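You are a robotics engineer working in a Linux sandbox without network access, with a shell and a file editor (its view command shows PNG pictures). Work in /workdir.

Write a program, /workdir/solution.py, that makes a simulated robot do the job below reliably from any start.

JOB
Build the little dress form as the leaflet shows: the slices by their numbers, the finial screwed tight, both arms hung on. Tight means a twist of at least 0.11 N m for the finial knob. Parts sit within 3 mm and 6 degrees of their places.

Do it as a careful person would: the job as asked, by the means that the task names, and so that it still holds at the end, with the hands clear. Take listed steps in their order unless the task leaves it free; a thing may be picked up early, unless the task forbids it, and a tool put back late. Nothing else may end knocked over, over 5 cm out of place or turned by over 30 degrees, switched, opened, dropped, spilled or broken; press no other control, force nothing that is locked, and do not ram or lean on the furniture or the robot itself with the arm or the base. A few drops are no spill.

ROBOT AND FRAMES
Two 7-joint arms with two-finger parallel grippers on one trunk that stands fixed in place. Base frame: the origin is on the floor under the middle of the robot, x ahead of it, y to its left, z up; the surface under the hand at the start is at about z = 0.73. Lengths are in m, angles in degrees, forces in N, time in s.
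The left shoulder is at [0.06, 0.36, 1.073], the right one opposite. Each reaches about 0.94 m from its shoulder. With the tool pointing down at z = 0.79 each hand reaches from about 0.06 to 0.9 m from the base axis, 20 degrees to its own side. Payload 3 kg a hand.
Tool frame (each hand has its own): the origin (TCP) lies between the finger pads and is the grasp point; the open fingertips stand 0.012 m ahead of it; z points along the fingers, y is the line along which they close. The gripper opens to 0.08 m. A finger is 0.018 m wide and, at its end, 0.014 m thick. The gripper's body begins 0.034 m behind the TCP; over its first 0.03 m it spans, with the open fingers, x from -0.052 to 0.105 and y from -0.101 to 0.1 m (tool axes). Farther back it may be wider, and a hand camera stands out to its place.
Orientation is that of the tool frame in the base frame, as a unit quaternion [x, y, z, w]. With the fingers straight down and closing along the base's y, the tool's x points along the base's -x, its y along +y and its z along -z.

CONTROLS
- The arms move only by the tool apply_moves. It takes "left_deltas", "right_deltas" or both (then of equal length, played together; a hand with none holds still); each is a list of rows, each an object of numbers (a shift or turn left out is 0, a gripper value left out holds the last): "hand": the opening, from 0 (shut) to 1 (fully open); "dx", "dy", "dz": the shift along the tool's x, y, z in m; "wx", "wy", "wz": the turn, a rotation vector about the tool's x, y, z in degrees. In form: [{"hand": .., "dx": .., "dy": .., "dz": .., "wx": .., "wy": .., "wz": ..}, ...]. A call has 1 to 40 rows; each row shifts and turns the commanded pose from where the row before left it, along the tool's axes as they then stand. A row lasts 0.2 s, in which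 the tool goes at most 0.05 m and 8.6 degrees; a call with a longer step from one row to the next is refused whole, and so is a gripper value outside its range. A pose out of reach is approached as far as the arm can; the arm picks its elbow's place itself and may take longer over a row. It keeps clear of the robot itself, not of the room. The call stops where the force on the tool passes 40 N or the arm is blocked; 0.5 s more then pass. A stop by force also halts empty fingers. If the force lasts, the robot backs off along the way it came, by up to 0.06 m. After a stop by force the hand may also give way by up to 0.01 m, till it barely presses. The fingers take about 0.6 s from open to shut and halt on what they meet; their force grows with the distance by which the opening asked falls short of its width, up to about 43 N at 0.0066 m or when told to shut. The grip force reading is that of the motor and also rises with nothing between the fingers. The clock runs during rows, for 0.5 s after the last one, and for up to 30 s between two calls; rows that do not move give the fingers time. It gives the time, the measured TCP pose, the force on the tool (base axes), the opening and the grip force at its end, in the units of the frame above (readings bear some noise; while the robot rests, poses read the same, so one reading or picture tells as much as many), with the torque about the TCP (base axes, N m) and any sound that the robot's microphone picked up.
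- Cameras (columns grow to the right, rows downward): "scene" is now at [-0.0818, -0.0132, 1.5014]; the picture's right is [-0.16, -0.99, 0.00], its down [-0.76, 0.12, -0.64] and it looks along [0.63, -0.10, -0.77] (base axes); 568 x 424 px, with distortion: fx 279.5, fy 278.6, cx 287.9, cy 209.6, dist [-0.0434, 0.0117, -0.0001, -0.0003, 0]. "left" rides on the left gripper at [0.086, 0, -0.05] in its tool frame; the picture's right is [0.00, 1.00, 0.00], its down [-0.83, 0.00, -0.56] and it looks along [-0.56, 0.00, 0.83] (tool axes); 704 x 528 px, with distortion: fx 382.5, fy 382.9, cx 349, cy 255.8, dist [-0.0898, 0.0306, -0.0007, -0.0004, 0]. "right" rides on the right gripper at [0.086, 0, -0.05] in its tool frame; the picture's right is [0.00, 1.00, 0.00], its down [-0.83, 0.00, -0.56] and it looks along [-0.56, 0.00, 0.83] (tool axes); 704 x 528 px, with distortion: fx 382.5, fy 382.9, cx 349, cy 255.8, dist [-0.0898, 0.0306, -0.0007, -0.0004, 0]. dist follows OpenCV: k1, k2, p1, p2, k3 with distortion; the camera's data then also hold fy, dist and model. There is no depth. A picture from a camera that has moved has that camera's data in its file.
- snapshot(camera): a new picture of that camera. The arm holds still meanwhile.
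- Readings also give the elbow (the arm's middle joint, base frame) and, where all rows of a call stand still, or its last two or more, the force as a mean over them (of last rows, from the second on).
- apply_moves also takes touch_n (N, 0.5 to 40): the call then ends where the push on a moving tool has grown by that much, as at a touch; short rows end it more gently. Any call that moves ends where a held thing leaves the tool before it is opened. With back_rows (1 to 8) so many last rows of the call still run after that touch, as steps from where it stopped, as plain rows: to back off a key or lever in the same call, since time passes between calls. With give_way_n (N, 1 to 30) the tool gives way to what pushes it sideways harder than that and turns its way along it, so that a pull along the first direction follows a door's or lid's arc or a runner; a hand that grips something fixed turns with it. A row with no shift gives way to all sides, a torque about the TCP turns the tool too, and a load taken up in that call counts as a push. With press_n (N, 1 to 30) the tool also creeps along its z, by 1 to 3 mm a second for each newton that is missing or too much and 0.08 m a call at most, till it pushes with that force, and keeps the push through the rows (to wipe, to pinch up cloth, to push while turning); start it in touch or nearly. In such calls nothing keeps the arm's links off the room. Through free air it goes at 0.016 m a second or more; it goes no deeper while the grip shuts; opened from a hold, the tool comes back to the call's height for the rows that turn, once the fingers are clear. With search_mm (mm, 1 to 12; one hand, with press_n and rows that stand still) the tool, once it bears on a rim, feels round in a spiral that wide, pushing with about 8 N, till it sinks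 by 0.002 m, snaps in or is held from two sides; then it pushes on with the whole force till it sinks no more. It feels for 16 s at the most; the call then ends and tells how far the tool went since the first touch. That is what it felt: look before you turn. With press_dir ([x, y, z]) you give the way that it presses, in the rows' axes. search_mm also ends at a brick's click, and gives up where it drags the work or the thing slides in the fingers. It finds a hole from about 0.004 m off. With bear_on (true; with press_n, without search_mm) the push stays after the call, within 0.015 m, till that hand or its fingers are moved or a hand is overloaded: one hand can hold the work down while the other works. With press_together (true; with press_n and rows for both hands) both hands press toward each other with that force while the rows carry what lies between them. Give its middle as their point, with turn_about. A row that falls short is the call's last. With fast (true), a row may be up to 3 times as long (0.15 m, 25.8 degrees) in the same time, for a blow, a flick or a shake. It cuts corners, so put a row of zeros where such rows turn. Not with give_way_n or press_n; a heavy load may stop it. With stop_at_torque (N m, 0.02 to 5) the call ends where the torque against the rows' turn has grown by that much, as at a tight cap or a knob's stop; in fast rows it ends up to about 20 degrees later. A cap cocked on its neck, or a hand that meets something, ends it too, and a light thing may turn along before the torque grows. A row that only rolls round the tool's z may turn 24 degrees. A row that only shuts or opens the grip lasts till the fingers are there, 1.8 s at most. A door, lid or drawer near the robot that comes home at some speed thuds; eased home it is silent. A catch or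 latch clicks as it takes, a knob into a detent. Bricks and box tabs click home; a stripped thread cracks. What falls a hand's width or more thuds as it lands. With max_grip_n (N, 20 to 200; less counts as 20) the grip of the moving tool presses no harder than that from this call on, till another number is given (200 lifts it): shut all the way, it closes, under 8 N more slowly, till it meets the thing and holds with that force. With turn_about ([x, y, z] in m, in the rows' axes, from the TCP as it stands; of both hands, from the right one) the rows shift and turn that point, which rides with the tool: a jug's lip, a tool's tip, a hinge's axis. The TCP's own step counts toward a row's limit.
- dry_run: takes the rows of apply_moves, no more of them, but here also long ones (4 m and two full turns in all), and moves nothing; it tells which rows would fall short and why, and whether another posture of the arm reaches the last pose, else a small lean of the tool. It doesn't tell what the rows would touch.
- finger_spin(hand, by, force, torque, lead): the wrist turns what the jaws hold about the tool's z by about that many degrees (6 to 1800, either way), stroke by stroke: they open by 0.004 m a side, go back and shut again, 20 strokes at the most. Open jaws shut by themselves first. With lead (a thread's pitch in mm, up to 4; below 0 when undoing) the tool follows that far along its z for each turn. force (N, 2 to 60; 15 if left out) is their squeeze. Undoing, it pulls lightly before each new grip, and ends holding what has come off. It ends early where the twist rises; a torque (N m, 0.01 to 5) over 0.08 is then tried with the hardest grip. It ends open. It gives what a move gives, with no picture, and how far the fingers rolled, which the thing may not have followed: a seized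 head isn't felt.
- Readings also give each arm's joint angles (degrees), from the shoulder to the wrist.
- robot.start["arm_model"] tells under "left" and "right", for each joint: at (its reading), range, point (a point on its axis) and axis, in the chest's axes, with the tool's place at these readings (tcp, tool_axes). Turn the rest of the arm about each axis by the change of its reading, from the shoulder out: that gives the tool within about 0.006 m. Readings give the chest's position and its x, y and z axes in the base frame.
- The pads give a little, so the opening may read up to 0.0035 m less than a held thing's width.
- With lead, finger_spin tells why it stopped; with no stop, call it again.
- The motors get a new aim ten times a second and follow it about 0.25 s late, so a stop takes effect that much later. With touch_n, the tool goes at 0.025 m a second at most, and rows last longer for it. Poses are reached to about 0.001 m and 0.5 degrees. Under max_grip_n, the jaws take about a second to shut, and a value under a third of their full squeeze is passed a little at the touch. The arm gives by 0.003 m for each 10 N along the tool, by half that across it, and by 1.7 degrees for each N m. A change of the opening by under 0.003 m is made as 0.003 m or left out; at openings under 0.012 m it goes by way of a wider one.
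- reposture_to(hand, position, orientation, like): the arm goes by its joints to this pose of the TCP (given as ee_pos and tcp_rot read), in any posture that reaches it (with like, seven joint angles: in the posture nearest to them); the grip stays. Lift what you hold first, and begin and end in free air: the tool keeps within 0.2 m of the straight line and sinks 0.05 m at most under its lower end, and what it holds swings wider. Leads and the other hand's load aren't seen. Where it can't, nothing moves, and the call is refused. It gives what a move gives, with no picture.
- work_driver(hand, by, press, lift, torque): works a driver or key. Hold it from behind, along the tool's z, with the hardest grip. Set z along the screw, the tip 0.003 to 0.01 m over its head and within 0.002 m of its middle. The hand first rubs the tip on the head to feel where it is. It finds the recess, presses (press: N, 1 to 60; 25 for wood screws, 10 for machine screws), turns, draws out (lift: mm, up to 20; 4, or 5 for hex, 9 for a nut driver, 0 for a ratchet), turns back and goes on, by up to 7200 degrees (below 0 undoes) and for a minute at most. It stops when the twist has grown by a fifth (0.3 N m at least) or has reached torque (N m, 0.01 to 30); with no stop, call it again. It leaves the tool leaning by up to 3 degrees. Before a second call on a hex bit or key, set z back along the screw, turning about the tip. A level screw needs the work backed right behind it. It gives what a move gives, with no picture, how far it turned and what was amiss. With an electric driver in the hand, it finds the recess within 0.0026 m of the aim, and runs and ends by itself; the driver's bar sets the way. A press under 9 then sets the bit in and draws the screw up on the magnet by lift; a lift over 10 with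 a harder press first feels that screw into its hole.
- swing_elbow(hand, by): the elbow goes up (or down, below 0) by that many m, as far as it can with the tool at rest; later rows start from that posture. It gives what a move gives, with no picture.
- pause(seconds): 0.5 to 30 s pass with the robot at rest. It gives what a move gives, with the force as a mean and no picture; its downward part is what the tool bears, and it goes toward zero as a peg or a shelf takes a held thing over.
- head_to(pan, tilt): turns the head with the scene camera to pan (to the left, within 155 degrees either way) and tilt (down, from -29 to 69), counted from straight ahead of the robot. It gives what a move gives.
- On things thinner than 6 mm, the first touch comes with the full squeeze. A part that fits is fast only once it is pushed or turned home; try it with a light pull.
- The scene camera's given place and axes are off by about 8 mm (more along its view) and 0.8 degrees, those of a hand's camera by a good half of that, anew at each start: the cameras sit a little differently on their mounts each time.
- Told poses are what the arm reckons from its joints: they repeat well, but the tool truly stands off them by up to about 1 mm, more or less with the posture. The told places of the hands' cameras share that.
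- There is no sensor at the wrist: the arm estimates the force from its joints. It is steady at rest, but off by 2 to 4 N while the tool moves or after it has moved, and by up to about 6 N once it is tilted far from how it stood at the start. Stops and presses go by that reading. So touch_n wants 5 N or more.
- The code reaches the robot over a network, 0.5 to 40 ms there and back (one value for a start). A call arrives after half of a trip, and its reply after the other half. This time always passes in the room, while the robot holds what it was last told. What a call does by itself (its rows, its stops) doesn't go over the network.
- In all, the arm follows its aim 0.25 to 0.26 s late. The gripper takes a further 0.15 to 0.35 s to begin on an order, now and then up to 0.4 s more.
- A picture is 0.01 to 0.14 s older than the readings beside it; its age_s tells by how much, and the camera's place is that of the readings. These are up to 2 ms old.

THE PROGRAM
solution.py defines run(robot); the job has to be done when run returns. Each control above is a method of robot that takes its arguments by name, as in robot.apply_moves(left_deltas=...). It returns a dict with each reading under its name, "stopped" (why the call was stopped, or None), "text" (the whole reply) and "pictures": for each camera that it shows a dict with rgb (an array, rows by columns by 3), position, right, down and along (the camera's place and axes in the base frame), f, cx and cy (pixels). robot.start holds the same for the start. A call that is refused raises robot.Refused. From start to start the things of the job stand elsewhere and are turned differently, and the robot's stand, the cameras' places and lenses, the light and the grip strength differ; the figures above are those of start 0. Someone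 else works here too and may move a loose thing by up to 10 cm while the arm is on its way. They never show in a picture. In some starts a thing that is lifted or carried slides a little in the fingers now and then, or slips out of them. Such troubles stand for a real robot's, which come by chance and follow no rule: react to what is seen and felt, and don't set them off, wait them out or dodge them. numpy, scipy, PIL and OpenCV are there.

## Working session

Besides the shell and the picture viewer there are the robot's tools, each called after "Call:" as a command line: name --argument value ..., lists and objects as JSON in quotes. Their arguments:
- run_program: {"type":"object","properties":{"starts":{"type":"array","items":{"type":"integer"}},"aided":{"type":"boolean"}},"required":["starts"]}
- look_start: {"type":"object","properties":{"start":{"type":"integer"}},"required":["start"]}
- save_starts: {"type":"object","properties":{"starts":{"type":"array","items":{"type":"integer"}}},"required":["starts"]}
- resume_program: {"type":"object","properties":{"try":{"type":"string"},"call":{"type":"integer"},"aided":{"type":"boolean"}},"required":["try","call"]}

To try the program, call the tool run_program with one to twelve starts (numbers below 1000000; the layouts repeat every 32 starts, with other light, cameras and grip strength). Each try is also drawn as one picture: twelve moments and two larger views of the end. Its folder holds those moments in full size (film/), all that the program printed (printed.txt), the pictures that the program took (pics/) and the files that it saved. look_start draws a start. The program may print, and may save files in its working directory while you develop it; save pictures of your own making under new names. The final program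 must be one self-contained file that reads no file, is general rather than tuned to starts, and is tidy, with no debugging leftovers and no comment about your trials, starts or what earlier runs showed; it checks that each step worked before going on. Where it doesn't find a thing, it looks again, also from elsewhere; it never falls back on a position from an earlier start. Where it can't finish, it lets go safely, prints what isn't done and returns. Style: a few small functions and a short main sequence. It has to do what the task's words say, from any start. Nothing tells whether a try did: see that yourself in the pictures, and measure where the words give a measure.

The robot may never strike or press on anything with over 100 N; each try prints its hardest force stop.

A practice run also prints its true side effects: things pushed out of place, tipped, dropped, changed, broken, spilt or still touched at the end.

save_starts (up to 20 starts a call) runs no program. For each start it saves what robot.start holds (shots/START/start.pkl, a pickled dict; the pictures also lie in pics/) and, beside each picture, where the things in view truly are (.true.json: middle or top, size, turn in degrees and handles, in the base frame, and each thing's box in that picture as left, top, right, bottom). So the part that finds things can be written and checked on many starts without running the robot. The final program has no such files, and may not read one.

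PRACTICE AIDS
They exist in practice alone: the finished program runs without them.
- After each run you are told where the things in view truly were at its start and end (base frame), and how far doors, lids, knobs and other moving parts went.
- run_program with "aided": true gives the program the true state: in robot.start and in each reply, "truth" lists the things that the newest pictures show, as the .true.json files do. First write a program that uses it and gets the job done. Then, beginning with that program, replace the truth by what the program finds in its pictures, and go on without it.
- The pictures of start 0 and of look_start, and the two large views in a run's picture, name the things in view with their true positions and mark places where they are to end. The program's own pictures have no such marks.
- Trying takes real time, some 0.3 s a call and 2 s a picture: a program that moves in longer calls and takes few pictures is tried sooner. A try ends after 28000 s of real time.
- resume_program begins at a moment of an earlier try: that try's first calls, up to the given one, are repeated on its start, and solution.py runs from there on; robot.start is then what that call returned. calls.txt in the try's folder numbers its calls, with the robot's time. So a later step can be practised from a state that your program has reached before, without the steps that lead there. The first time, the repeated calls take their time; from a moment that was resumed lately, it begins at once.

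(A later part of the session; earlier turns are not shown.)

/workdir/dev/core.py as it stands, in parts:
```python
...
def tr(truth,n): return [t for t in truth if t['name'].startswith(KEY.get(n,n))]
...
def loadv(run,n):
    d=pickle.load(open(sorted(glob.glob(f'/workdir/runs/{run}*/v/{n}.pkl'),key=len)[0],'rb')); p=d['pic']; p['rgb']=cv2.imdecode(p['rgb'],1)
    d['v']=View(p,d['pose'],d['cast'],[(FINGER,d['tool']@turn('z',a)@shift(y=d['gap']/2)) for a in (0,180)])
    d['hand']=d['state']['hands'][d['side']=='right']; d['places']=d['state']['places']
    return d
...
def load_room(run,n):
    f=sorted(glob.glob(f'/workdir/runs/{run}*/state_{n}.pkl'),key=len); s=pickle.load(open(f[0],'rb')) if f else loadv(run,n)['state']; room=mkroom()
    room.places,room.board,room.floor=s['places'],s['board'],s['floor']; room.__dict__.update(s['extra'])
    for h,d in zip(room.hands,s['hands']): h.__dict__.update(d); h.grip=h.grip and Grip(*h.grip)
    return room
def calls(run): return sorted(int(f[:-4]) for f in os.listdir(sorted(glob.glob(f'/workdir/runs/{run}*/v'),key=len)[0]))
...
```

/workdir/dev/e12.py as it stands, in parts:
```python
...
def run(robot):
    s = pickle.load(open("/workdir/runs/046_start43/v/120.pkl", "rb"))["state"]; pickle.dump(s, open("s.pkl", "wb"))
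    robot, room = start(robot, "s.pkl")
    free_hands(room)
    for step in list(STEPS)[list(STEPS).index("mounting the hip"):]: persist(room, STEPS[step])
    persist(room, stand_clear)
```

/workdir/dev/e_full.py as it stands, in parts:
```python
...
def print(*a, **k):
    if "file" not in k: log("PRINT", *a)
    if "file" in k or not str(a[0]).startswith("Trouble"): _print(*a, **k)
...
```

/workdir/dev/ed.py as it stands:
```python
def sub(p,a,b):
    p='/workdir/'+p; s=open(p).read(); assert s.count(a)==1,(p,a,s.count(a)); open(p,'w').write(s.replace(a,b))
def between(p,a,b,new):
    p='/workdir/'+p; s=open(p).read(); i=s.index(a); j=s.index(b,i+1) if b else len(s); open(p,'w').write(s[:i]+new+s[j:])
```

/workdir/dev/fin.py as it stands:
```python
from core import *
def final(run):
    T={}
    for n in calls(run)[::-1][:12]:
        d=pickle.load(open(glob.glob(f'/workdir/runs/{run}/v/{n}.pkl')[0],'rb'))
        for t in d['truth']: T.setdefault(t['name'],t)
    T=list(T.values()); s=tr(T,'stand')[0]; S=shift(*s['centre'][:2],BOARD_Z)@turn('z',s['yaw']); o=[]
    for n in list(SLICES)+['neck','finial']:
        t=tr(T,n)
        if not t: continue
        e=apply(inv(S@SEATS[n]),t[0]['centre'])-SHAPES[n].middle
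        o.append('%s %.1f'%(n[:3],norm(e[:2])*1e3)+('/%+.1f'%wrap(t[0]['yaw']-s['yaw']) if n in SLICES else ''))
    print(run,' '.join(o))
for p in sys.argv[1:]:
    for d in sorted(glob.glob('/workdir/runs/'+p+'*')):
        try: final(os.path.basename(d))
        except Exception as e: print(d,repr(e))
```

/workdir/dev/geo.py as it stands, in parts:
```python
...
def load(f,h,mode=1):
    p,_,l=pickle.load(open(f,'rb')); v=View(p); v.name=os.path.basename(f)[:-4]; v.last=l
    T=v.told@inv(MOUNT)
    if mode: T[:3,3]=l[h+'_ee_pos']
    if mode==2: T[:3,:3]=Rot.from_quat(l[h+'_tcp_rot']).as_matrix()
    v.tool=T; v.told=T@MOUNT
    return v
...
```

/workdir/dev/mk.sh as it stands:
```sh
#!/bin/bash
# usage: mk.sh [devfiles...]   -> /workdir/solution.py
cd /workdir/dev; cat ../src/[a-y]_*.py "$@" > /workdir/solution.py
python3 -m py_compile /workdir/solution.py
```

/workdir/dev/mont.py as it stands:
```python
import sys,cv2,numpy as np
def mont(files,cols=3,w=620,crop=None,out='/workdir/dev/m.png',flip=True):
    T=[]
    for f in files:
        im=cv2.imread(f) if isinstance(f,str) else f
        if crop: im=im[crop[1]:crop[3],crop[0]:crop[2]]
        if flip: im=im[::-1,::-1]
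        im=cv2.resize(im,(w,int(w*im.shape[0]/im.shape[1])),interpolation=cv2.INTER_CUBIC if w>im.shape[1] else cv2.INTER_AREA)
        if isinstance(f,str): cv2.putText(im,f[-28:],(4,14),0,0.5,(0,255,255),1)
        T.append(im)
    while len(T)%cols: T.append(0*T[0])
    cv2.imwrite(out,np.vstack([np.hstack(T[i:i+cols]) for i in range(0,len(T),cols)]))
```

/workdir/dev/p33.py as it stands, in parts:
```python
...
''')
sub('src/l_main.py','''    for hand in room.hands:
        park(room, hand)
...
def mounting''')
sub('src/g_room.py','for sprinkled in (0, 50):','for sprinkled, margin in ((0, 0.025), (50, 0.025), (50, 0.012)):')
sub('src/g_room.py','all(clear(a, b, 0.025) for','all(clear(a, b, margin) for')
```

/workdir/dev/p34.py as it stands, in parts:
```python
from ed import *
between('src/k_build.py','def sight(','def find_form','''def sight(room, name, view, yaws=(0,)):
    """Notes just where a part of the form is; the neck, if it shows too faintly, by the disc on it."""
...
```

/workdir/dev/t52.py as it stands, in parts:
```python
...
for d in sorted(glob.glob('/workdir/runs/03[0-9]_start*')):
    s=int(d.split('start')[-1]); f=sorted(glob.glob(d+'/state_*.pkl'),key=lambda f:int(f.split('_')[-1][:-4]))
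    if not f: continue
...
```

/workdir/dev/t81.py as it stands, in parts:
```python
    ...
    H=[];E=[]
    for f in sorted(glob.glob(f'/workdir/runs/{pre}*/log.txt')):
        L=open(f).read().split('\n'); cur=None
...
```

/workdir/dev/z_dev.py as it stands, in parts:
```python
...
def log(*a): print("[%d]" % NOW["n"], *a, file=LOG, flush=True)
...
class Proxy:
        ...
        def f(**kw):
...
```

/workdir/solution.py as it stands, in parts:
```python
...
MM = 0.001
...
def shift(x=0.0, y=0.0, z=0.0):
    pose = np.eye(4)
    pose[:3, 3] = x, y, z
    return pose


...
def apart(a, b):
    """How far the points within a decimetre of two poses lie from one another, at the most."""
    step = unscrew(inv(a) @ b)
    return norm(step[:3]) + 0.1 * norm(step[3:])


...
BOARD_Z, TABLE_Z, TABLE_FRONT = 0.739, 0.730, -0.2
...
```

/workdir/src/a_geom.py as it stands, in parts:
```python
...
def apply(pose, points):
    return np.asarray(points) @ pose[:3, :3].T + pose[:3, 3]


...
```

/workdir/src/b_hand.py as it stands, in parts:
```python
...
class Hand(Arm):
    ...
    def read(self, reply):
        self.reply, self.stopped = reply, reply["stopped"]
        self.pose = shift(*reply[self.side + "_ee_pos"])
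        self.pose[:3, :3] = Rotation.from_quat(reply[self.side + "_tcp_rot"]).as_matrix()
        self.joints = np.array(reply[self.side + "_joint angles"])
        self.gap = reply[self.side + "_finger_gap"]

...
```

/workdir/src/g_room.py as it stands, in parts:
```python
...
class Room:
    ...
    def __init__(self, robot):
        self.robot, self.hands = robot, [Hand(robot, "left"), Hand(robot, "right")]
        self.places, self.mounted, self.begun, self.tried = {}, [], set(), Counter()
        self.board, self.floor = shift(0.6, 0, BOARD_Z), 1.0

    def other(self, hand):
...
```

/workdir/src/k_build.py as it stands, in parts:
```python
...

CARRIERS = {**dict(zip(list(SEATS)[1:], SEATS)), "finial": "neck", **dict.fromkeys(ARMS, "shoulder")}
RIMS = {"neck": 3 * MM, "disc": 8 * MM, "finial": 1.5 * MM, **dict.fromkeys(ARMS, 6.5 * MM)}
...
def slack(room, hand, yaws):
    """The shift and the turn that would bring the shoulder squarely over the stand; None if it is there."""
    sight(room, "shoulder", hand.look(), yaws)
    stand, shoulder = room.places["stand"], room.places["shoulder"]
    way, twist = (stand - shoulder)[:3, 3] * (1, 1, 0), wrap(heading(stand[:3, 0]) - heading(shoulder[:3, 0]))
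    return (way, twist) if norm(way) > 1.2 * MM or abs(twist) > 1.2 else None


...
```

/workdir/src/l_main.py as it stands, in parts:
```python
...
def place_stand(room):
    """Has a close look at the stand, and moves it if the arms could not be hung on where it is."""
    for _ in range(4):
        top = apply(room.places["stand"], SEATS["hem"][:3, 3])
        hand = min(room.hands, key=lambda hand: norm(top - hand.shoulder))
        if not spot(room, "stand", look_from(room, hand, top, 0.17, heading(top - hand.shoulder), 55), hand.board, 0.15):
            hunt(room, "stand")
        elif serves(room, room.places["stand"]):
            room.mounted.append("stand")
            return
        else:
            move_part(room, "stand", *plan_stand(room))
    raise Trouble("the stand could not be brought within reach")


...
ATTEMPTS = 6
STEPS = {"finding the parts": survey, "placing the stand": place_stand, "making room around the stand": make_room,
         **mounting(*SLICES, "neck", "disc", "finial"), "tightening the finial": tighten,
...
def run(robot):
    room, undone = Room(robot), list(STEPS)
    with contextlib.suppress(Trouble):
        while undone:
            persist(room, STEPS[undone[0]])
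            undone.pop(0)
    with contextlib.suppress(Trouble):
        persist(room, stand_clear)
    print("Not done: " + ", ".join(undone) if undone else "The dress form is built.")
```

```bash
cd /workdir/dev; python3 fin.py 044 045 046; cat z_dev.py
```

```text
044_start26 hem 0.7/+1.0 hip 1.7/-1.0 bel 1.4/-2.0 wai 1.7/-3.0 mid 2.0/-2.0 rib 1.6/-1.0 bus 1.6/+0.0 sho 1.9/-1.0 nec 1.4 fin 1.4
044_start27 hem 0.7/-1.0 hip 0.7/-3.0 bel 0.5/-3.0 wai 0.5/-3.0 mid 0.8/-3.0 rib 0.5/-2.0 bus 0.5/-1.0 sho 1.4/-1.0 nec 1.0 fin 1.0
044_start28 hem 0.6/+0.0 hip 0.6/-2.0 bel 1.1/-3.0 wai 1.8/-3.0 mid 1.7/-3.0 rib 2.0/-1.0 bus 1.4/+0.0 sho 1.9/+0.0 nec 2.2 fin 2.2
044_start29 hem 0.6/+1.0 hip 0.6/+0.0 bel 0.2/-1.0 wai 0.2/+1.0 mid 0.4/+0.0 rib 0.2/+0.0 bus 0.2/+1.0 sho 0.5/+1.0 nec 1.0 fin 1.0
044_start30 hem 0.8/+1.0 hip 0.4/+0.0 bel 1.0/-1.0 wai 0.6/-1.0 mid 0.6/-1.0 rib 0.6/+0.0 bus 0.6/+1.0 sho 0.9/+1.0 nec 0.0 fin 0.0
044_start31 hem 0.6/+0.0 hip 0.6/-1.0 bel 1.2/-2.0 wai 1.4/-2.0 mid 1.7/-2.0 rib 1.6/-1.0 bus 1.6/+0.0 sho 1.0/+0.0 nec 1.4 fin 1.4
045_start0 hem 0.2/+1.0 hip 0.2/-1.0 bel 0.4/-2.0 wai 0.5/-2.0 mid 0.3/-1.0 rib 0.4/-2.0 bus 0.4/-2.0 sho 0.5/-1.0 nec 1.0 fin 1.0
045_start20 hem 0.5/+0.0 hip 0.5/-2.0 bel 0.0/-3.0 wai 1.1/-3.0 mid 1.0/-2.0 rib 1.0/-3.0 bus 1.4/-2.0 sho 1.1/-1.0 nec 1.4 fin 1.4
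045_start24 hem 0.6/-1.0 hip 0.7/-3.0 bel 0.7/-4.0 wai 0.3/-4.0 mid 0.2/-3.0 rib 0.7/-2.0 bus 1.0/-1.0 sho 0.5/+0.0 nec 1.0 fin 1.0
045_start26 hem 0.6/-1.0 hip 0.6/-2.0 bel 0.6/-4.0 wai 0.4/-3.0 mid 0.3/-3.0 rib 0.6/-1.0 bus 0.6/+0.0 sho 1.3/-1.0 nec 1.0 fin 1.0
045_start28 hem 0.6/+0.0 hip 1.5/+0.0 bel 1.1/-1.0 wai 1.8/-1.0 mid 1.1/-1.0 rib 1.5/+0.0 bus 1.5/+0.0 sho 1.3/+0.0 nec 1.0 fin 1.0
045_start5 hem 0.9/+1.0 hip 0.5/-1.0 bel 0.6/-3.0 wai 0.4/-2.0 mid 0.3/-3.0 rib 0.5/-1.0 bus 0.5/+0.0 sho 0.6/-1.0 nec 0.0 fin 0.0
046_start37 hem 0.7/+0.0 hip 0.7/-2.0 bel 1.0/-2.0 wai 1.2/-2.0 mid 1.3/-1.0 rib 1.4/-1.0 bus 1.4/+0.0 sho 0.6/+1.0 nec 1.0 fin 1.0
046_start38 hem 0.5/+1.0 hip 0.5/-1.0 bel 0.1/-2.0 wai 0.1/-1.0 mid 1.0/-1.0 rib 1.1/-2.0 bus 1.1/-1.0 sho 0.5/-1.0 nec 1.0 fin 1.0
046_start39 hem 0.5/+0.0 hip 0.5/-2.0 bel 0.1/-3.0 wai 0.9/-3.0 mid 1.2/-3.0 rib 1.2/-2.0 bus 1.2/-1.0 sho 0.5/-2.0 nec 1.0 fin 1.0
046_start43 hem 0.6/+0.0 hip 208.2/-23.0 bel 356.8/-130.0 wai 166.2/+134.0 mid 289.2/+152.0 rib 393.7/+175.0 bus 350.4/-106.0 sho 366.7/+71.0 nec 265.0 fin 201.1
046_start45 hem 0.7/-1.0 hip 0.7/-3.0 bel 1.0/-4.0 wai 1.2/-4.0 mid 0.3/-3.0 rib 0.7/-2.0 bus 0.5/-1.0 sho 0.9/-2.0 nec 1.4 fin 2.0
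046_start60 hem 0.6/-1.0 hip 0.6/-3.0 bel 0.6/-4.0 wai 1.2/-4.0 mid 1.7/-3.0 rib 0.6/-2.0 bus 0.6/-1.0 sho 0.6/-1.0 nec 1.0 fin 1.0


# ================================================================ dev wrapper
import pickle, os, time, sys, json, traceback
np.set_printoptions(suppress=True, precision=2, linewidth=220)
T0 = time.time(); LOG = open("log.txt", "w"); NOW = dict(n=0, truth={}, room=None, t=0)
def log(*a): print("[%d]" % NOW["n"], *a, file=LOG, flush=True)
def six(a, b, m=np.zeros(3)): a, b = unstretched(a, m), unstretched(b, m); return np.r_[(apply(a, m) - apply(b, m)) * 1e3, np.degrees(unscrew(a @ inv(b))[3:])].round(2)
KEY = {'neck': 'form neck', 'disc': 'neck disc', 'stand': 'dress form stand', 'first arm': 'form arm', 'second arm': 'form arm', 'leaflet': 'dress form leaflet'}
def tdiff(name, pose):
    c = [t for t in NOW["truth"].get("last", []) if t["name"].startswith(KEY.get(name, name))]
    if not c or pose is None: return ""
    m = apply(pose, SHAPES[name].middle); t = min(c, key=lambda t: norm(m - t["centre"]))
    return "T %s yaw %.1f tilt %.1f/%s" % (((m - t["centre"]) * 1e3).round(1), wrap(heading(pose[:3, 0]) - t["yaw"]), angle(pose[:3, 2], UP), t["tilt"])
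class Proxy:
    def __init__(s, r): s.r, s.start, s.Refused = r, r.start, r.Refused
    def __getattr__(s, k):
        def f(**kw):
            NOW["n"] += 1
            try: r = getattr(s.r, k)(**kw)
            except s.r.Refused as e: NOW["n"] -= 1; log("REFUSED", k, str(e)[:300]); raise
            if k == "snapshot": NOW["truth"]["last"] = r.get("truth") or []; NOW["pic"] = r["pictures"][kw["camera"]]
            NOW["t"] = r.get("time", NOW["t"])
            x = [l[:260] for l in r["text"].split("\n") if l and not l.startswith(("right_", "left_", "chest", "head", "time", "stops so", "left joints", "right joints"))]
            if x and k != "snapshot": log("  ", k, " | ".join(x))
            return r
        return f
def wrapf(name, after=None, before=None, cls=None):
    f = getattr(cls, name) if cls else globals()[name]
    def g(*a, **k):
        if before: before(*a, **k)
        r = f(*a, **k)
        if after: after(r, *a, **k)
        return r
    setattr(cls, name, g) if cls else globals().__setitem__(name, g)
def F(h): return "F%s M%s gap %.1f/%.0f" % (np.array(h.reply[h.side + "_ft_force"]), np.array(h.reply[h.side + "_wrist_torque"]), h.gap * 1e3, h.reply[h.side + "_grip_force"])
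wrapf("move", lambda r, h, *g, **k: log("  move", h.side[0], {a: b for a, b in k.items() if a not in ("step", "rest")}, "err", six(h.pose, g[-1] if g else h.aim), F(h)), cls=Hand)
wrapf("fingers", lambda r, h, gap, **k: log("  fingers %.0f" % (gap * 1e3), k, F(h)) if gap < .079 else None, cls=Hand)
wrapf("travel", lambda r, room, h, q: log("  travel", h.side[0], q.round(), "dq %.1f" % abs(h.joints - q).max(), "t %.0f" % NOW["t"]))
def state(room): return dict(n=NOW["n"], places=dict(room.places), board=room.board, floor=room.floor, extra={k: v for k, v in room.__dict__.items() if k not in ("places", "board", "floor", "hands", "robot")},
    hands=[{k: v for k, v in h.__dict__.items() if k not in ("robot", "reply")} for h in room.hands])
def save_view(v, h):
    os.makedirs("v", exist_ok=True); p = dict(NOW["pic"]); p["rgb"] = cv2.imencode(".png", p["rgb"])[1]
    pickle.dump(dict(pic=p, pose=v.pose, cast=v.cast, side=h.side, tool=h.pose, gap=h.gap, state=plain(state(NOW["room"])), truth=NOW["truth"]["last"]), open("v/%d.pkl" % NOW["n"], "wb"))
def plain(s):
    for h in s["hands"]: h["grip"] = h["grip"] and tuple(h["grip"])
    return s
wrapf("look", lambda v, h: save_view(v, h), cls=Hand)
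DEPTH = [0]
def _s(*a, **k): DEPTH[0] += 1
def _e(r, kind, *a, **k): DEPTH[0] -= 1; log("  search", kind, "%.2f" % r[0], tdiff(kind, r[1]))
wrapf("search", _e, _s)
wrapf("judge", lambda r, kind, pose, *a, **k: DEPTH[0] or log("  judge", kind, "%.2f" % r[0], six(r[1], pose, SHAPES[kind].middle), tdiff(kind, r[1])))
def gd(r): return "%s w%.0f tilt %.0f cost %.2f" % (r.hand.side, r.grip.width * 1e3, np.degrees(np.arcsin((r.pose @ r.grip.pose)[2, 0])), r.cost + r.grip.cost)
wrapf("take", None, lambda room, name, r: log("TAKE", name, gd(r)))
wrapf("put_down", None, lambda room, r: log("PUT", r.pose[:3, 3], gd(r)))
wrapf("hunt", None, lambda room, name: log("HUNT", name))
wrapf("spin", lambda r, h, **k: log("  spin", r, repr(h.stopped), F(h)), cls=Hand)
wrapf("push_on", lambda r, h, way: log("HEIGHT", ((h.pose - way[2])[:3, 3] * 1e3).round(1)))
wrapf("drop_on", lambda r, h, way: log("HEIGHT", ((h.pose - way[2])[:3, 3] * 1e3).round(1)))
wrapf("is_seated", lambda r, room, name, *a: log("SEATED", name, r))
wrapf("see_hold", lambda r, h, *v: log("  hold", (unscrew(h.hold @ h.grip.pose) * [1e3, 1e3, 1e3, 57.3, 57.3, 57.3]).round(2)))
def mark(tag):
    log("MARK", tag, "real %.0f" % (time.time() - T0)); pickle.dump(plain(state(NOW["room"])), open("state_%d.pkl" % NOW["n"], "wb"))
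def restore(room, path):
    s = pickle.load(open(path, "rb")); room.places, room.board, room.floor = s["places"], s["board"], s["floor"]; room.__dict__.update(s["extra"])
    for h, d in zip(room.hands, s["hands"]): h.__dict__.update(d); h.grip = h.grip and Grip(*h.grip)
    NOW["n"] = s.get("n", 42)
def start(robot, path=None):
    robot = Proxy(robot); room = NOW["room"] = Room(robot)
    if path: restore(room, path)
    return robot, room
_assume = Hand.assume
def _a(h, q, *a):
    q0 = h.joints
    try: _assume(h, q, *a)
    except Exception:
        log("ASSUME FAIL from", q0, "want", q.round(1), "got", h.joints, "stopped", h.stopped, six(h.pose, h.forward(q)[2])); raise
Hand.assume = _a

def guarded(f):
    def g(robot):
        try: f(robot)
        except Exception:
            log(traceback.format_exc()); print("EXC", repr(sys.exc_info()[1])[:200], "call", NOW["n"])
    return g
wrapf("refit", lambda r, kind, pose, *a, **k: (DEPTH.__setitem__(0, DEPTH[0] - 1), log("  refit", kind, "%.2f" % r[0], "s %.3f" % np.linalg.det(r[1]), six(r[1], pose, SHAPES[kind].middle), tdiff(kind, r[1]))), _s)
wrapf("slack", lambda r, *a: log("SLACK", r and ((r[0] * 1e3).round(1), round(r[1], 1))))
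wrapf("see_from_side", lambda r, room, h: log("  sidehold", (unscrew(h.hold @ h.grip.pose) * [1e3, 1e3, 1e3, 57.3, 57.3, 57.3]).round(2)))
wrapf("push", None, lambda room, name: log("PRINT PUSH", name))
wrapf("clings", lambda r, h: r and log("PRINT CLINGS"))
```

```bash
cd /workdir/dev; cat > t84.py <<'E'
from core import *
import re
for d in sorted(glob.glob('/workdir/runs/04[4569]_*')):
    run=os.path.basename(d); L=open(d+'/log.txt').read().split('\n')
    if not any('is built' in l for l in L): continue
    i=[k for k,l in enumerate(L) if 'mounting the hip' in l][0]
    js=[l for l in L[:i] if 'judge stand' in l]; n1=int(js[-1][1:js[-1].index(']')])
    ss=[l for l in L if 'SLACK' in l]; n2=int(ss[-1][1:ss[-1].index(']')])
    a,b=loadv(run,n1),loadv(run,n2); R=load_room(run,max(int(f.split('_')[-1][:-4]) for f in glob.glob(d+'/state_*.pkl')))
    st=R.places['stand'][:3,3]; H={h.side:h for h in R.hands}
    off=lambda s:(apply(H[s].board@inv(R.board),st)-st)[:2]*1e3
    T={}
    for n in calls(run)[::-1][:12]:
        for t in pickle.load(open(f'{d}/v/{n}.pkl','rb'))['truth']: T.setdefault(t['name'],t)
    T=list(T.values()); s=tr(T,'stand')[0]; 
    top=np.mean([np.array(tr(T,k)[0]['centre'][:2]) for k in ('neck','finial','disc')],0)
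    print(run,a['side'][0],b['side'][0],'true top-stand',(top-s['centre'][:2])*1e3,'believed',(R.places['shoulder']-R.places['stand'])[:2,3]*1e3,'err',(top-s['centre'][:2])*1e3-(R.places['shoulder']-R.places['stand'])[:2,3]*1e3,'pred',off(a['side'])-off(b['side']),'standT',(st[:2]-s['centre'][:2])*1e3,'L',off('left'))
E
python3 t84.py
```

```text
044_start27 r l true top-stand [-1.   -0.33] believed [-0.12  0.21] err [-0.88 -0.55] pred [-0.57 -0.61] standT [-0.8  -0.29] L [0.28 0.31]
044_start29 l r true top-stand [1. 0.] believed [0.44 0.3 ] err [ 0.56 -0.3 ] pred [-0.31 -0.24] standT [-0.21  0.2 ] L [-0.15 -0.12]
044_start30 r l true top-stand [ 0.33 -0.33] believed [0.29 0.76] err [ 0.04 -1.09] pred [-0.25  0.08] standT [-0.14 -0.6 ] L [ 0.13 -0.04]
044_start31 r l true top-stand [1. 1.] believed [-0.12  0.21] err [1.12 0.79] pred [0.58 0.77] standT [0.55 0.57] L [-0.29 -0.39]
045_start0 r r true top-stand [0. 1.] believed [0.24 0.67] err [-0.24  0.33] pred [0. 0.] standT [0.27 0.01] L [-0.4   0.37]
045_start20 l l true top-stand [-0.67 -1.33] believed [-1.11  0.01] err [ 0.44 -1.34] pred [0. 0.] standT [-0.84 -0.16] L [-0.33 -0.17]
045_start24 r l true top-stand [ 0.33 -1.  ] believed [-0.2  -0.21] err [ 0.54 -0.79] pred [0.26 0.11] standT [ 0.55 -0.22] L [-0.13 -0.06]
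045_start26 r r true top-stand [0. 1.] believed [-0.43  0.5 ] err [0.43 0.5 ] pred [0. 0.] standT [ 0.17 -0.64] L [-0.09  0.75]
046_start37 r l true top-stand [-1.  0.] believed [0.1  0.27] err [-1.1  -0.27] pred [-0.06 -0.51] standT [-0.59 -1.01] L [0.03 0.26]
046_start38 l r true top-stand [-1.  0.] believed [0.43 0.18] err [-1.43 -0.18] pred [-0.63  0.51] standT [-0.16 -0.2 ] L [-0.32  0.25]
046_start39 r l true top-stand [-0.67  0.  ] believed [-0.27  0.55] err [-0.4  -0.55] pred [-0.76  0.24] standT [-0.23 -0.34] L [ 0.38 -0.12]
046_start45 r l true top-stand [ 1.67 -0.67] believed [ 0.16 -0.72] err [1.5  0.05] pred [1.03 0.98] standT [-0.15 -0.65] L [-0.51 -0.49]
046_start60 r l true top-stand [1. 0.] believed [0.65 0.33] err [ 0.35 -0.33] pred [ 0.63 -0.03] standT [-0.01 -0.44] L [-0.31  0.01]
049_start33 r l true top-stand [ 1. -2.] believed [0.32 0.05] err [ 0.68 -2.05] pred [-0.21  0.89] standT [ 0.38 -1.11] L [ 0.1  -0.44]
049_start34 r l true top-stand [-2.  2.] believed [-0.21 -0.18] err [-1.79  2.18] pred [-1.4   2.33] standT [-1.21  1.17] L [ 0.7  -1.16]
049_start35 l r true top-stand [0. 1.] believed [-0.45 -0.25] err [0.45 1.25] pred [-0.33  0.24] standT [ 0.42 -0.33] L [-0.16  0.12]
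049_start47 r l true top-stand [-1.33  1.  ] believed [0.08 1.  ] err [-1.42 -0.  ] pred [-1.38 -0.42] standT [-0.93  0.59] L [0.69 0.21]
049_start49 r l true top-stand [ 0. -0.] believed [-0.31 -0.2 ] err [0.31 0.2 ] pred [ 0.23 -0.29] standT [-0.33 -0.11] L [-0.11  0.15]
049_start50 l r true top-stand [-1. -1.] believed [-0.3  0.2] err [-0.7 -1.2] pred [-0.13  0.01] standT [-0.97 -0.83] L [-0.07  0.01]
```

```bash
cd /workdir/dev; cat > t85.py <<'E'
from core import *
rows=[]
for d in sorted(glob.glob('/workdir/runs/04[0-9]_*')):
    run=os.path.basename(d)
    if not os.path.exists(d+'/log.txt'): continue
    L=open(d+'/log.txt').read().split('\n')
    if not any('is built' in l for l in L) or not any('mounting the hip' in l for l in L) or not any('placing the stand' in l for l in L): continue
    num=lambda l:int(l[1:l.index(']')])
    i=[k for k,l in enumerate(L) if 'mounting the hip' in l][0]; i0=[k for k,l in enumerate(L) if 'making room' in l][0]
    n1=num([l for l in L[:i] if 'judge stand' in l][-1]); n0=num([l for l in L[:i0] if 'judge stand' in l][-1])
    ss=[l for l in L if 'SLACK' in l]; n2=num(ss[-1])
    z,a,b=loadv(run,n0),loadv(run,n1),loadv(run,n2); R=load_room(run,max(int(f.split('_')[-1][:-4]) for f in glob.glob(d+'/state_*.pkl')))
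    R0=load_room(run,num(L[i0])); st=R.places['stand'][:3,3]; H={h.side:h for h in R.hands}
    off=lambda s:(apply(H[s].board@inv(R.board),st)-st)[:2]*1e3
    T={}
    for n in calls(run)[::-1][:12]:
        for t in pickle.load(open(f'{d}/v/{n}.pkl','rb'))['truth']: T.setdefault(t['name'],t)
    T=list(T.values()); s=tr(T,'stand')[0]
    top=np.mean([np.array(tr(T,k)[0]['centre'][:2]) for k in ('neck','finial','disc')],0); true=(top-s['centre'][:2])*1e3
    sh=R.places['shoulder'][:2,3]*1e3; s1=st[:2]*1e3; s0=R0.places['stand'][:2,3]*1e3
    o0,o1,o2=off(z['side']),off(a['side']),off(b['side'])
    e=[true-(sh-s1),true-(sh-o2-s1+o1),true-(sh-s0),true-(sh-o2-s0+o0),true-(sh-o2-(s0-o0+s1-o1)/2),true-(sh-(s0+s1)/2)]
    rows.append([norm(x) for x in e]); print(run,z['side'][0],a['side'][0],b['side'][0],np.array(rows[-1]),'first slack',ss[0].split('SLACK')[1][:40])
print(np.sqrt((np.array(rows)**2).mean(0)),np.max(rows,0))
E
python3 t85.py
```

```text
041_start16 r r l [0.76 1.13 0.99 0.84 0.95 0.84] first slack  (array([-1.7,  0.5, -0. ]), np.float64(
043_start19 r r l [1.49 0.9  1.38 0.82 0.85 1.43] first slack  (array([-1. , -0.5, -0. ]), np.float64(
043_start21 l r l [1.02 1.17 0.73 0.73 0.95 0.87] first slack  (array([-0.2,  0.3, -0. ]), np.float64(
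043_start22 r r l [0.71 0.68 1.14 1.   0.79 0.9 ] first slack  (array([-0.5, -0.3, -0. ]), np.float64(
043_start23 l r l [0.65 1.23 1.33 1.33 1.27 0.98] first slack  (array([ 0.9, -1.2, -0. ]), np.float64(
044_start27 r r l [1.03 0.32 1.28 0.65 0.48 1.15] first slack  (array([-2.4, -1.1, -0. ]), np.float64(
044_start29 l l r [0.64 0.87 0.25 0.37 0.62 0.42] first slack  (array([-0.6, -1.6, -0. ]), np.float64(
044_start30 r r l [1.09 1.2  0.77 0.89 1.05 0.93] first slack  (array([-1.4,  0.1, -0. ]), np.float64(
044_start31 r r l [1.37 0.54 1.11 0.64 0.55 1.22] first slack  (array([-0. ,  1.1, -0. ]), np.float64(
045_start0 r r r [0.41 0.41 0.59 0.59 0.49 0.49] first slack  (array([-0.1, -0.8, -0. ]), np.float64(
045_start20 r l l [1.41 1.41 1.7  1.7  1.56 1.53] first slack  (array([ 0.4,  2.7, -0. ]), np.float64(
045_start24 r r l [0.96 0.94 0.86 0.8  0.87 0.9 ] first slack  (array([-0.5,  0.1, -0. ]), np.float64(
045_start26 l r r [0.66 0.66 2.21 0.8  0.73 1.39] first slack  (array([ 0.2,  0.7, -0. ]), np.float64(
046_start37 l r l [1.14 1.07 0.84 0.84 0.92 0.99] first slack  (array([-1. , -0.4, -0. ]), np.float64(
046_start38 r l r [1.44 1.06 1.25 1.25 1.12 1.34] first slack  (array([-0.2,  1.5, -0. ]), np.float64(
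046_start39 r r l [0.68 0.87 0.79 0.78 0.82 0.73] first slack  (array([-1. , -1.5, -0. ]), np.float64(
046_start45 l r l [1.5  1.05 0.3  0.3  0.65 0.89] first slack  (array([ 0.4, -2.3, -0. ]), np.float64(
046_start60 l r l [0.48 0.41 0.36 0.36 0.27 0.06] first slack  (array([-0.3,  0.8, -0. ]), np.float64(
049_start33 r r l [2.16 3.07 1.01 1.9  2.48 1.58] first slack  (array([-1.4, -1.7, -0. ]), np.float64(
049_start34 l r l [2.82 0.42 0.68 0.68 0.55 1.58] first slack  (array([-0.2, -0.5, -0. ]), np.float64(
049_start35 l l r [1.33 1.28 1.24 1.11 1.19 1.28] first slack  (array([-0.2,  0.3, -0. ]), np.float64(
049_start47 r r l [1.42 0.41 1.69 0.53 0.46 1.55] first slack  (array([-1.2, -0.4, -0. ]), np.float64(
049_start49 r r l [0.37 0.5  0.45 0.56 0.53 0.41] first slack  (array([ 2.2, -1.4, -0. ]), np.float64(
049_start50 r l r [1.39 1.34 1.7  1.7  1.52 1.55] first slack  (array([-0.5,  0.9, -0. ]), np.float64(
[1.25 1.1  1.14 0.98 1.01 1.12] [2.82 3.07 2.21 1.9  2.48 1.58]
```

```bash
cd /workdir/dev; python3 - <<'E'
from ed import *
sub('src/k_build.py','''    stand, shoulder = room.places["stand"], room.places["shoulder"]
    way, twist''','''    # The close look at the bare stand is the most exact one, as long as the stand has stayed there.
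    bare, shoulder = hand.board @ room.bare_stand, room.places["shoulder"]
    stand = bare if apart(bare, room.places["stand"]) < 6 * MM else room.places["stand"]
    way, twist''')
sub('src/l_main.py','''            room.mounted.append("stand")
            return
''','''            room.bare_stand = inv(hand.board) @ room.places["stand"]
            return room.mounted.append("stand")
''')
sub('src/l_main.py','''            return room.mounted.append("stand")
''','''            room.mounted.append("stand")
            return
''')
sub('src/g_room.py','''        self.board, self.floor = shift(0.6, 0, BOARD_Z), 1.0
''','''        self.board, self.floor, self.bare_stand = shift(0.6, 0, BOARD_Z), 1.0, None
''')
E
./mk.sh; python3 -m pyflakes ../solution.py 2>&1 | head; awk 'length>130' ../solution.py | wc -l; awk 'length>120' ../solution.py | wc -l; awk '{ if (length>m) m=length } END {print m}' ../solution.py
python3 - <<'E'
import ast,re
src=open('/workdir/solution.py').read(); t=ast.parse(src)
names=set()
for n in ast.walk(t):
    if isinstance(n,(ast.FunctionDef,ast.ClassDef)): names.add(n.name)
    if isinstance(n,ast.Name) and isinstance(n.ctx,ast.Store): names.add(n.id)
    if isinstance(n,ast.alias): names.add(n.asname or n.name)
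    if isinstance(n,ast.Attribute) and isinstance(n.ctx,ast.Store): names.add(n.attr)
print([n for n in sorted(names) if len(re.findall(r'\b'+re.escape(n)+r'\b',src))<2])
for f in ast.walk(t):
    if isinstance(f,ast.FunctionDef):
        used={n.id for n in ast.walk(f) if isinstance(n,ast.Name) and isinstance(n.ctx,ast.Load)}
        un=[a.arg for a in f.args.args if a.arg not in used and a.arg!='self']+[n.id for n in ast.walk(f) if isinstance(n,ast.Name) and isinstance(n.ctx,ast.Store) and n.id not in used and n.id!='_']
        if un: print(f.name,un)
        if f.end_lineno-f.lineno>24: print('long',f.name,f.end_lineno-f.lineno)
E
grep -n "#" ../solution.py | grep -v "^[0-9]*:# ---"
```

```text
python3.13: No module named pyflakes
8
44
149
[]
long route 32
409:# For each material: the two ends of its range of tints (log red and log blue over green, counted from
410:# the board's green), the tolerance around them, and its least and greatest brightness.
622:# For each kind of part: the materials that give it away, the main one first, and the ways it can lie, the usual one first.
874:# Along the forearm, which bulges to one side: how far to that side, how far back from the wrist, and the radius.
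987:# Where the parts belong, seen from the stand, in the leaflet's order; the finial at the start of its thread.
994:# pose: the tool as seen from the part; exact: firm enough to fit the part with.
1276:# For the left hand: a point of the board, and the camera's distance, yaw and pitch.
1815:    # The close look at the bare stand is the most exact one, as long as the stand has stayed there.
1831:            # Turned too far and back, a wound-up stack shares the turn out among its joints.
```

```bash
cd /workdir; awk 'length>120 {print FILENAME":"FNR": "length": "$0}' src/*.py
```

```text
src/d_view.py:9: 123:          "paper": ((0.38, 0.13), (0.42, 0.06), 0.04, 70, 255), "brass": ((0.55, -0.55), (0.6, -1.4), (0.17, 0.08), 0, 255),
src/d_view.py:131: 124:     return points, np.einsum("nij,nj->ni", motion, normals), (contrast / crest) ** 4 * crest ** 2 / (crest ** 2 + 0.05 ** 2)
src/e_calib.py:45: 123:     colour = view.sample(view.project(apply(board, middles[:, None, None] + offsets[:, None, None] * normals[:, None, None]
src/e_calib.py:51: 125:     offset = offsets[crest] + 0.25 * MM * np.clip((after - before) / np.maximum(4 * top - 2 * (before + after), 1e-9), -1, 1)
src/f_search.py:5: 123: # For each kind of part: the materials that give it away, the main one first, and the ways it can lie, the usual one first.
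src/f_search.py:7: 124: KINDS = {name: (("linen", colour), [UPRIGHT, turn("x", 161), turn("x", -161), *ON_SIDE]) for name, colour in SLICES.items()}
src/f_search.py:9: 129:              neck=(("linen", "brass"), [UPRIGHT, turn("y", 97)]), finial=(("brass",), [turn("y", 90), turn("y", 77.5), UPRIGHT]))
src/f_search.py:52: 126:             found.setdefault(material, []).append(likeness(points[(facing > 0.35) & (shape.materials == material)], material))
src/f_search.py:147: 124:             found = best_of([found, tried((found[1] if found[0] > 0.2 else pose) @ about(SHAPES[kind].middle, screw(lot)))])
src/f_search.py:199: 132:             fits.append(judge(kind, shift(*view.onto(view.project(middle), height)[0]) @ way, views, (3, 3, 1, 1, 1, 6), 8, others))
src/f_search.py:220: 125:     fits = [fit(SHAPES["leaflet"], pose @ shift(x), views, (15, 15, 0.3, 0.1, 0.1, 3), 20)[::-1] for x in (-0.025, 0, 0.025)]
src/g_room.py:18: 126:     finger = np.array([box((-9.3, 9.3), (inner, inner + 15), (-8, 12.1)), box((-12, 12), (inner + 5, inner + 29), (-36, -8))])
src/g_room.py:32: 128: FOREARM_BALLS = MM * np.array([(0, 0, 68), (75, 0, 68), (75, 60, 60), (45, 120, 70), (20, 180, 75), (0, 250, 75), (0, 320, 85)])
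src/g_room.py:38: 125:     centres = np.r_[apply(elbow, [(0, -0.055, 0), (0, 0.055, 0)]), forearm, apply(tool, np.outer((-0.14, -0.19, -0.24), UP))]
src/g_room.py:79: 128:                 balls = np.r_[fine[norm(fine[:, :3] - focus, axis=1) < 0.06], balls[norm(balls[:, :3] - focus, axis=1) > 0.055]]
src/h_plan.py:18: 121:     """Grips across a part at a centre (mm), from above or another side, tilted about the line along which they close."""
src/h_plan.py:19: 121:     return [Grip(shift(*np.multiply(centre, MM)) @ side @ turn("z", yaw) @ DOWN @ turn("y", tilt) @ shift(z=-depth * MM),
src/h_plan.py:27: 122:              for grip in pinches((x, (back - front) / 2, 10), front + back, (0, 180), range(-21, 36, 7), (4.5, 8.5), cost)
src/h_plan.py:28: 123:              + pinches((x, (back - front) / 2, 10), front + back, (0, 180), range(144, 217, 18), (5, 9, 12), cost + LOOSE)]
src/h_plan.py:35: 129:         return grips + pinches((0, 0, 25), 12, (0, 180), depths=(8,)) + pinches((0, 0, 25), 12, (90, 270), depths=(8,), cost=0.4)
src/h_plan.py:54: 136:     for grip in pinches((25.5, 0, z), 21.5 + z / 17, (0, 180), range(-20, 41, 20), (4.5, 8, 11), LOOSE, turn("z", roll) @ turn("y", 90))
src/h_plan.py:55: 123: ] + [grip for side in ON_SIDE for grip in pinches((0, 0, -2.5), 27, (0, 180), range(-20, 41, 20), (6, 9), LOOSE + 1, side)]
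src/h_plan.py:155: 124:     """Sites on the board where a part can be put down, upright or as it lies; a slice that is on edge, leaning a little."""
src/h_plan.py:161: 121:     lies = [turn("z", yaw) @ way for way in ways for yaw in range(0, 1 if name in ROUND and way is UPRIGHT else 360, 30)]
src/h_plan.py:174: 125:     """How to take a part up for the goal; if it is overturned, also the grips with which the other hand can take it over."""
src/h_plan.py:197: 125:     """The directions in which a part can be pushed, the best first: a slice on edge over, else to where it has more room."""
src/h_plan.py:204: 129:         gain = -way @ pose[:3, 2] if on_edge(name, pose) else min(0.17, norm((tall[:, :3] - end)[:, :2], axis=1).min()) - outside
src/h_plan.py:216: 134:     for yaw, stroke, tilt, facing in itertools.product(pushes(room, name), (STROKE, STROKE / 2), range(0, 61, 20), range(0, 360, 30)):
src/h_plan.py:222: 135:         if all(room.hand_clearance(tool, boxes, things) > MM for tool, things in zip(tools, [site.obstacles] * 2 + [site.others] * 2)):
src/h_plan.py:224: 130:                 joints = hand.postures(tools, lambda postures: site.admits(hand, postures) and site.admits(hand, postures[:2]))[0]
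src/h_plan.py:231: 123:     """Where the hand can hold its part over the board while the other's tool goes one of some ways, as seen from the part.
src/h_plan.py:243: 139:             found = [either.postures([pose @ tool for tool in way]) for either, way in zip(hands, ([holder, backed(holder)], ways[index]))]
src/h_plan.py:274: 125:     return all(cheapest(*(Site(future, arm, [pose], 2 * MM) for pose in (stand @ SEATS[arm], room.places[arm])), suits=exact)
src/i_look.py:6: 135: HOLDERS = {"disc": shift(-0.115, 0, 0.0085), **{arm: RACK @ turn("z", 180 * i) @ shift(0.037, 0, 0.095) for i, arm in enumerate(ARMS)}}
src/i_look.py:57: 130:             for view in look_from(room, hand, apply(room.board, (x, y * hand.sign, 0)), distance, yaw * hand.sign + aside, pitch)]
src/i_look.py:102: 125:     room.places.update(leaflet=refit_leaflet(room.board @ inv(told) @ room.places["leaflet"], views), rack=room.board @ RACK)
src/i_look.py:120: 121:         rating, pose = best_of(judge(name, way, close, (3, 3, 1, 2, 2, 5), 10, others) for way in lookalikes(name, last))
src/i_look.py:124: 149:         area = grid_around(placed(board, np.r_[last[:2, 3], board[2, 3]]), within, within) if within else grid_around(board @ shift(0.08), 0.28, 0.6)
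src/i_look.py:142: 122:     """Looks for a part from more and more places: at and under its last place, on top of the form, all over the table."""
src/i_look.py:152: 126:         if spot(room, name, views, shift(z=SEATS[room.mounted[-1]][2, 3] + SHAPES[room.mounted[-1]].box[1, 2]) @ board, 0.05):
src/j_carry.py:61: 134:     return any(judge(hand.load, hand.pose @ shift(y=y) @ hand.hold, [view], (2, 2, 2, 3, 3, 3), 10)[0] >= SEEN for y in (-play, play))
src/k_build.py:19: 124:     rating, pose = best_of(judge(name, room.places[name] @ turn("z", yaw), [view], spread, 12, others, 0.6) for yaw in yaws)
src/k_build.py:36: 130:             now = placed(last @ turn("z", wrap(heading(pose[:3, 0]) - heading(last[:3, 0]), 180)), np.r_[pose[:2, 3], last[2, 3]])
src/l_main.py:10: 121:         if not spot(room, "stand", look_from(room, hand, top, 0.17, heading(top - hand.shoulder), 55), hand.board, 0.15):
```

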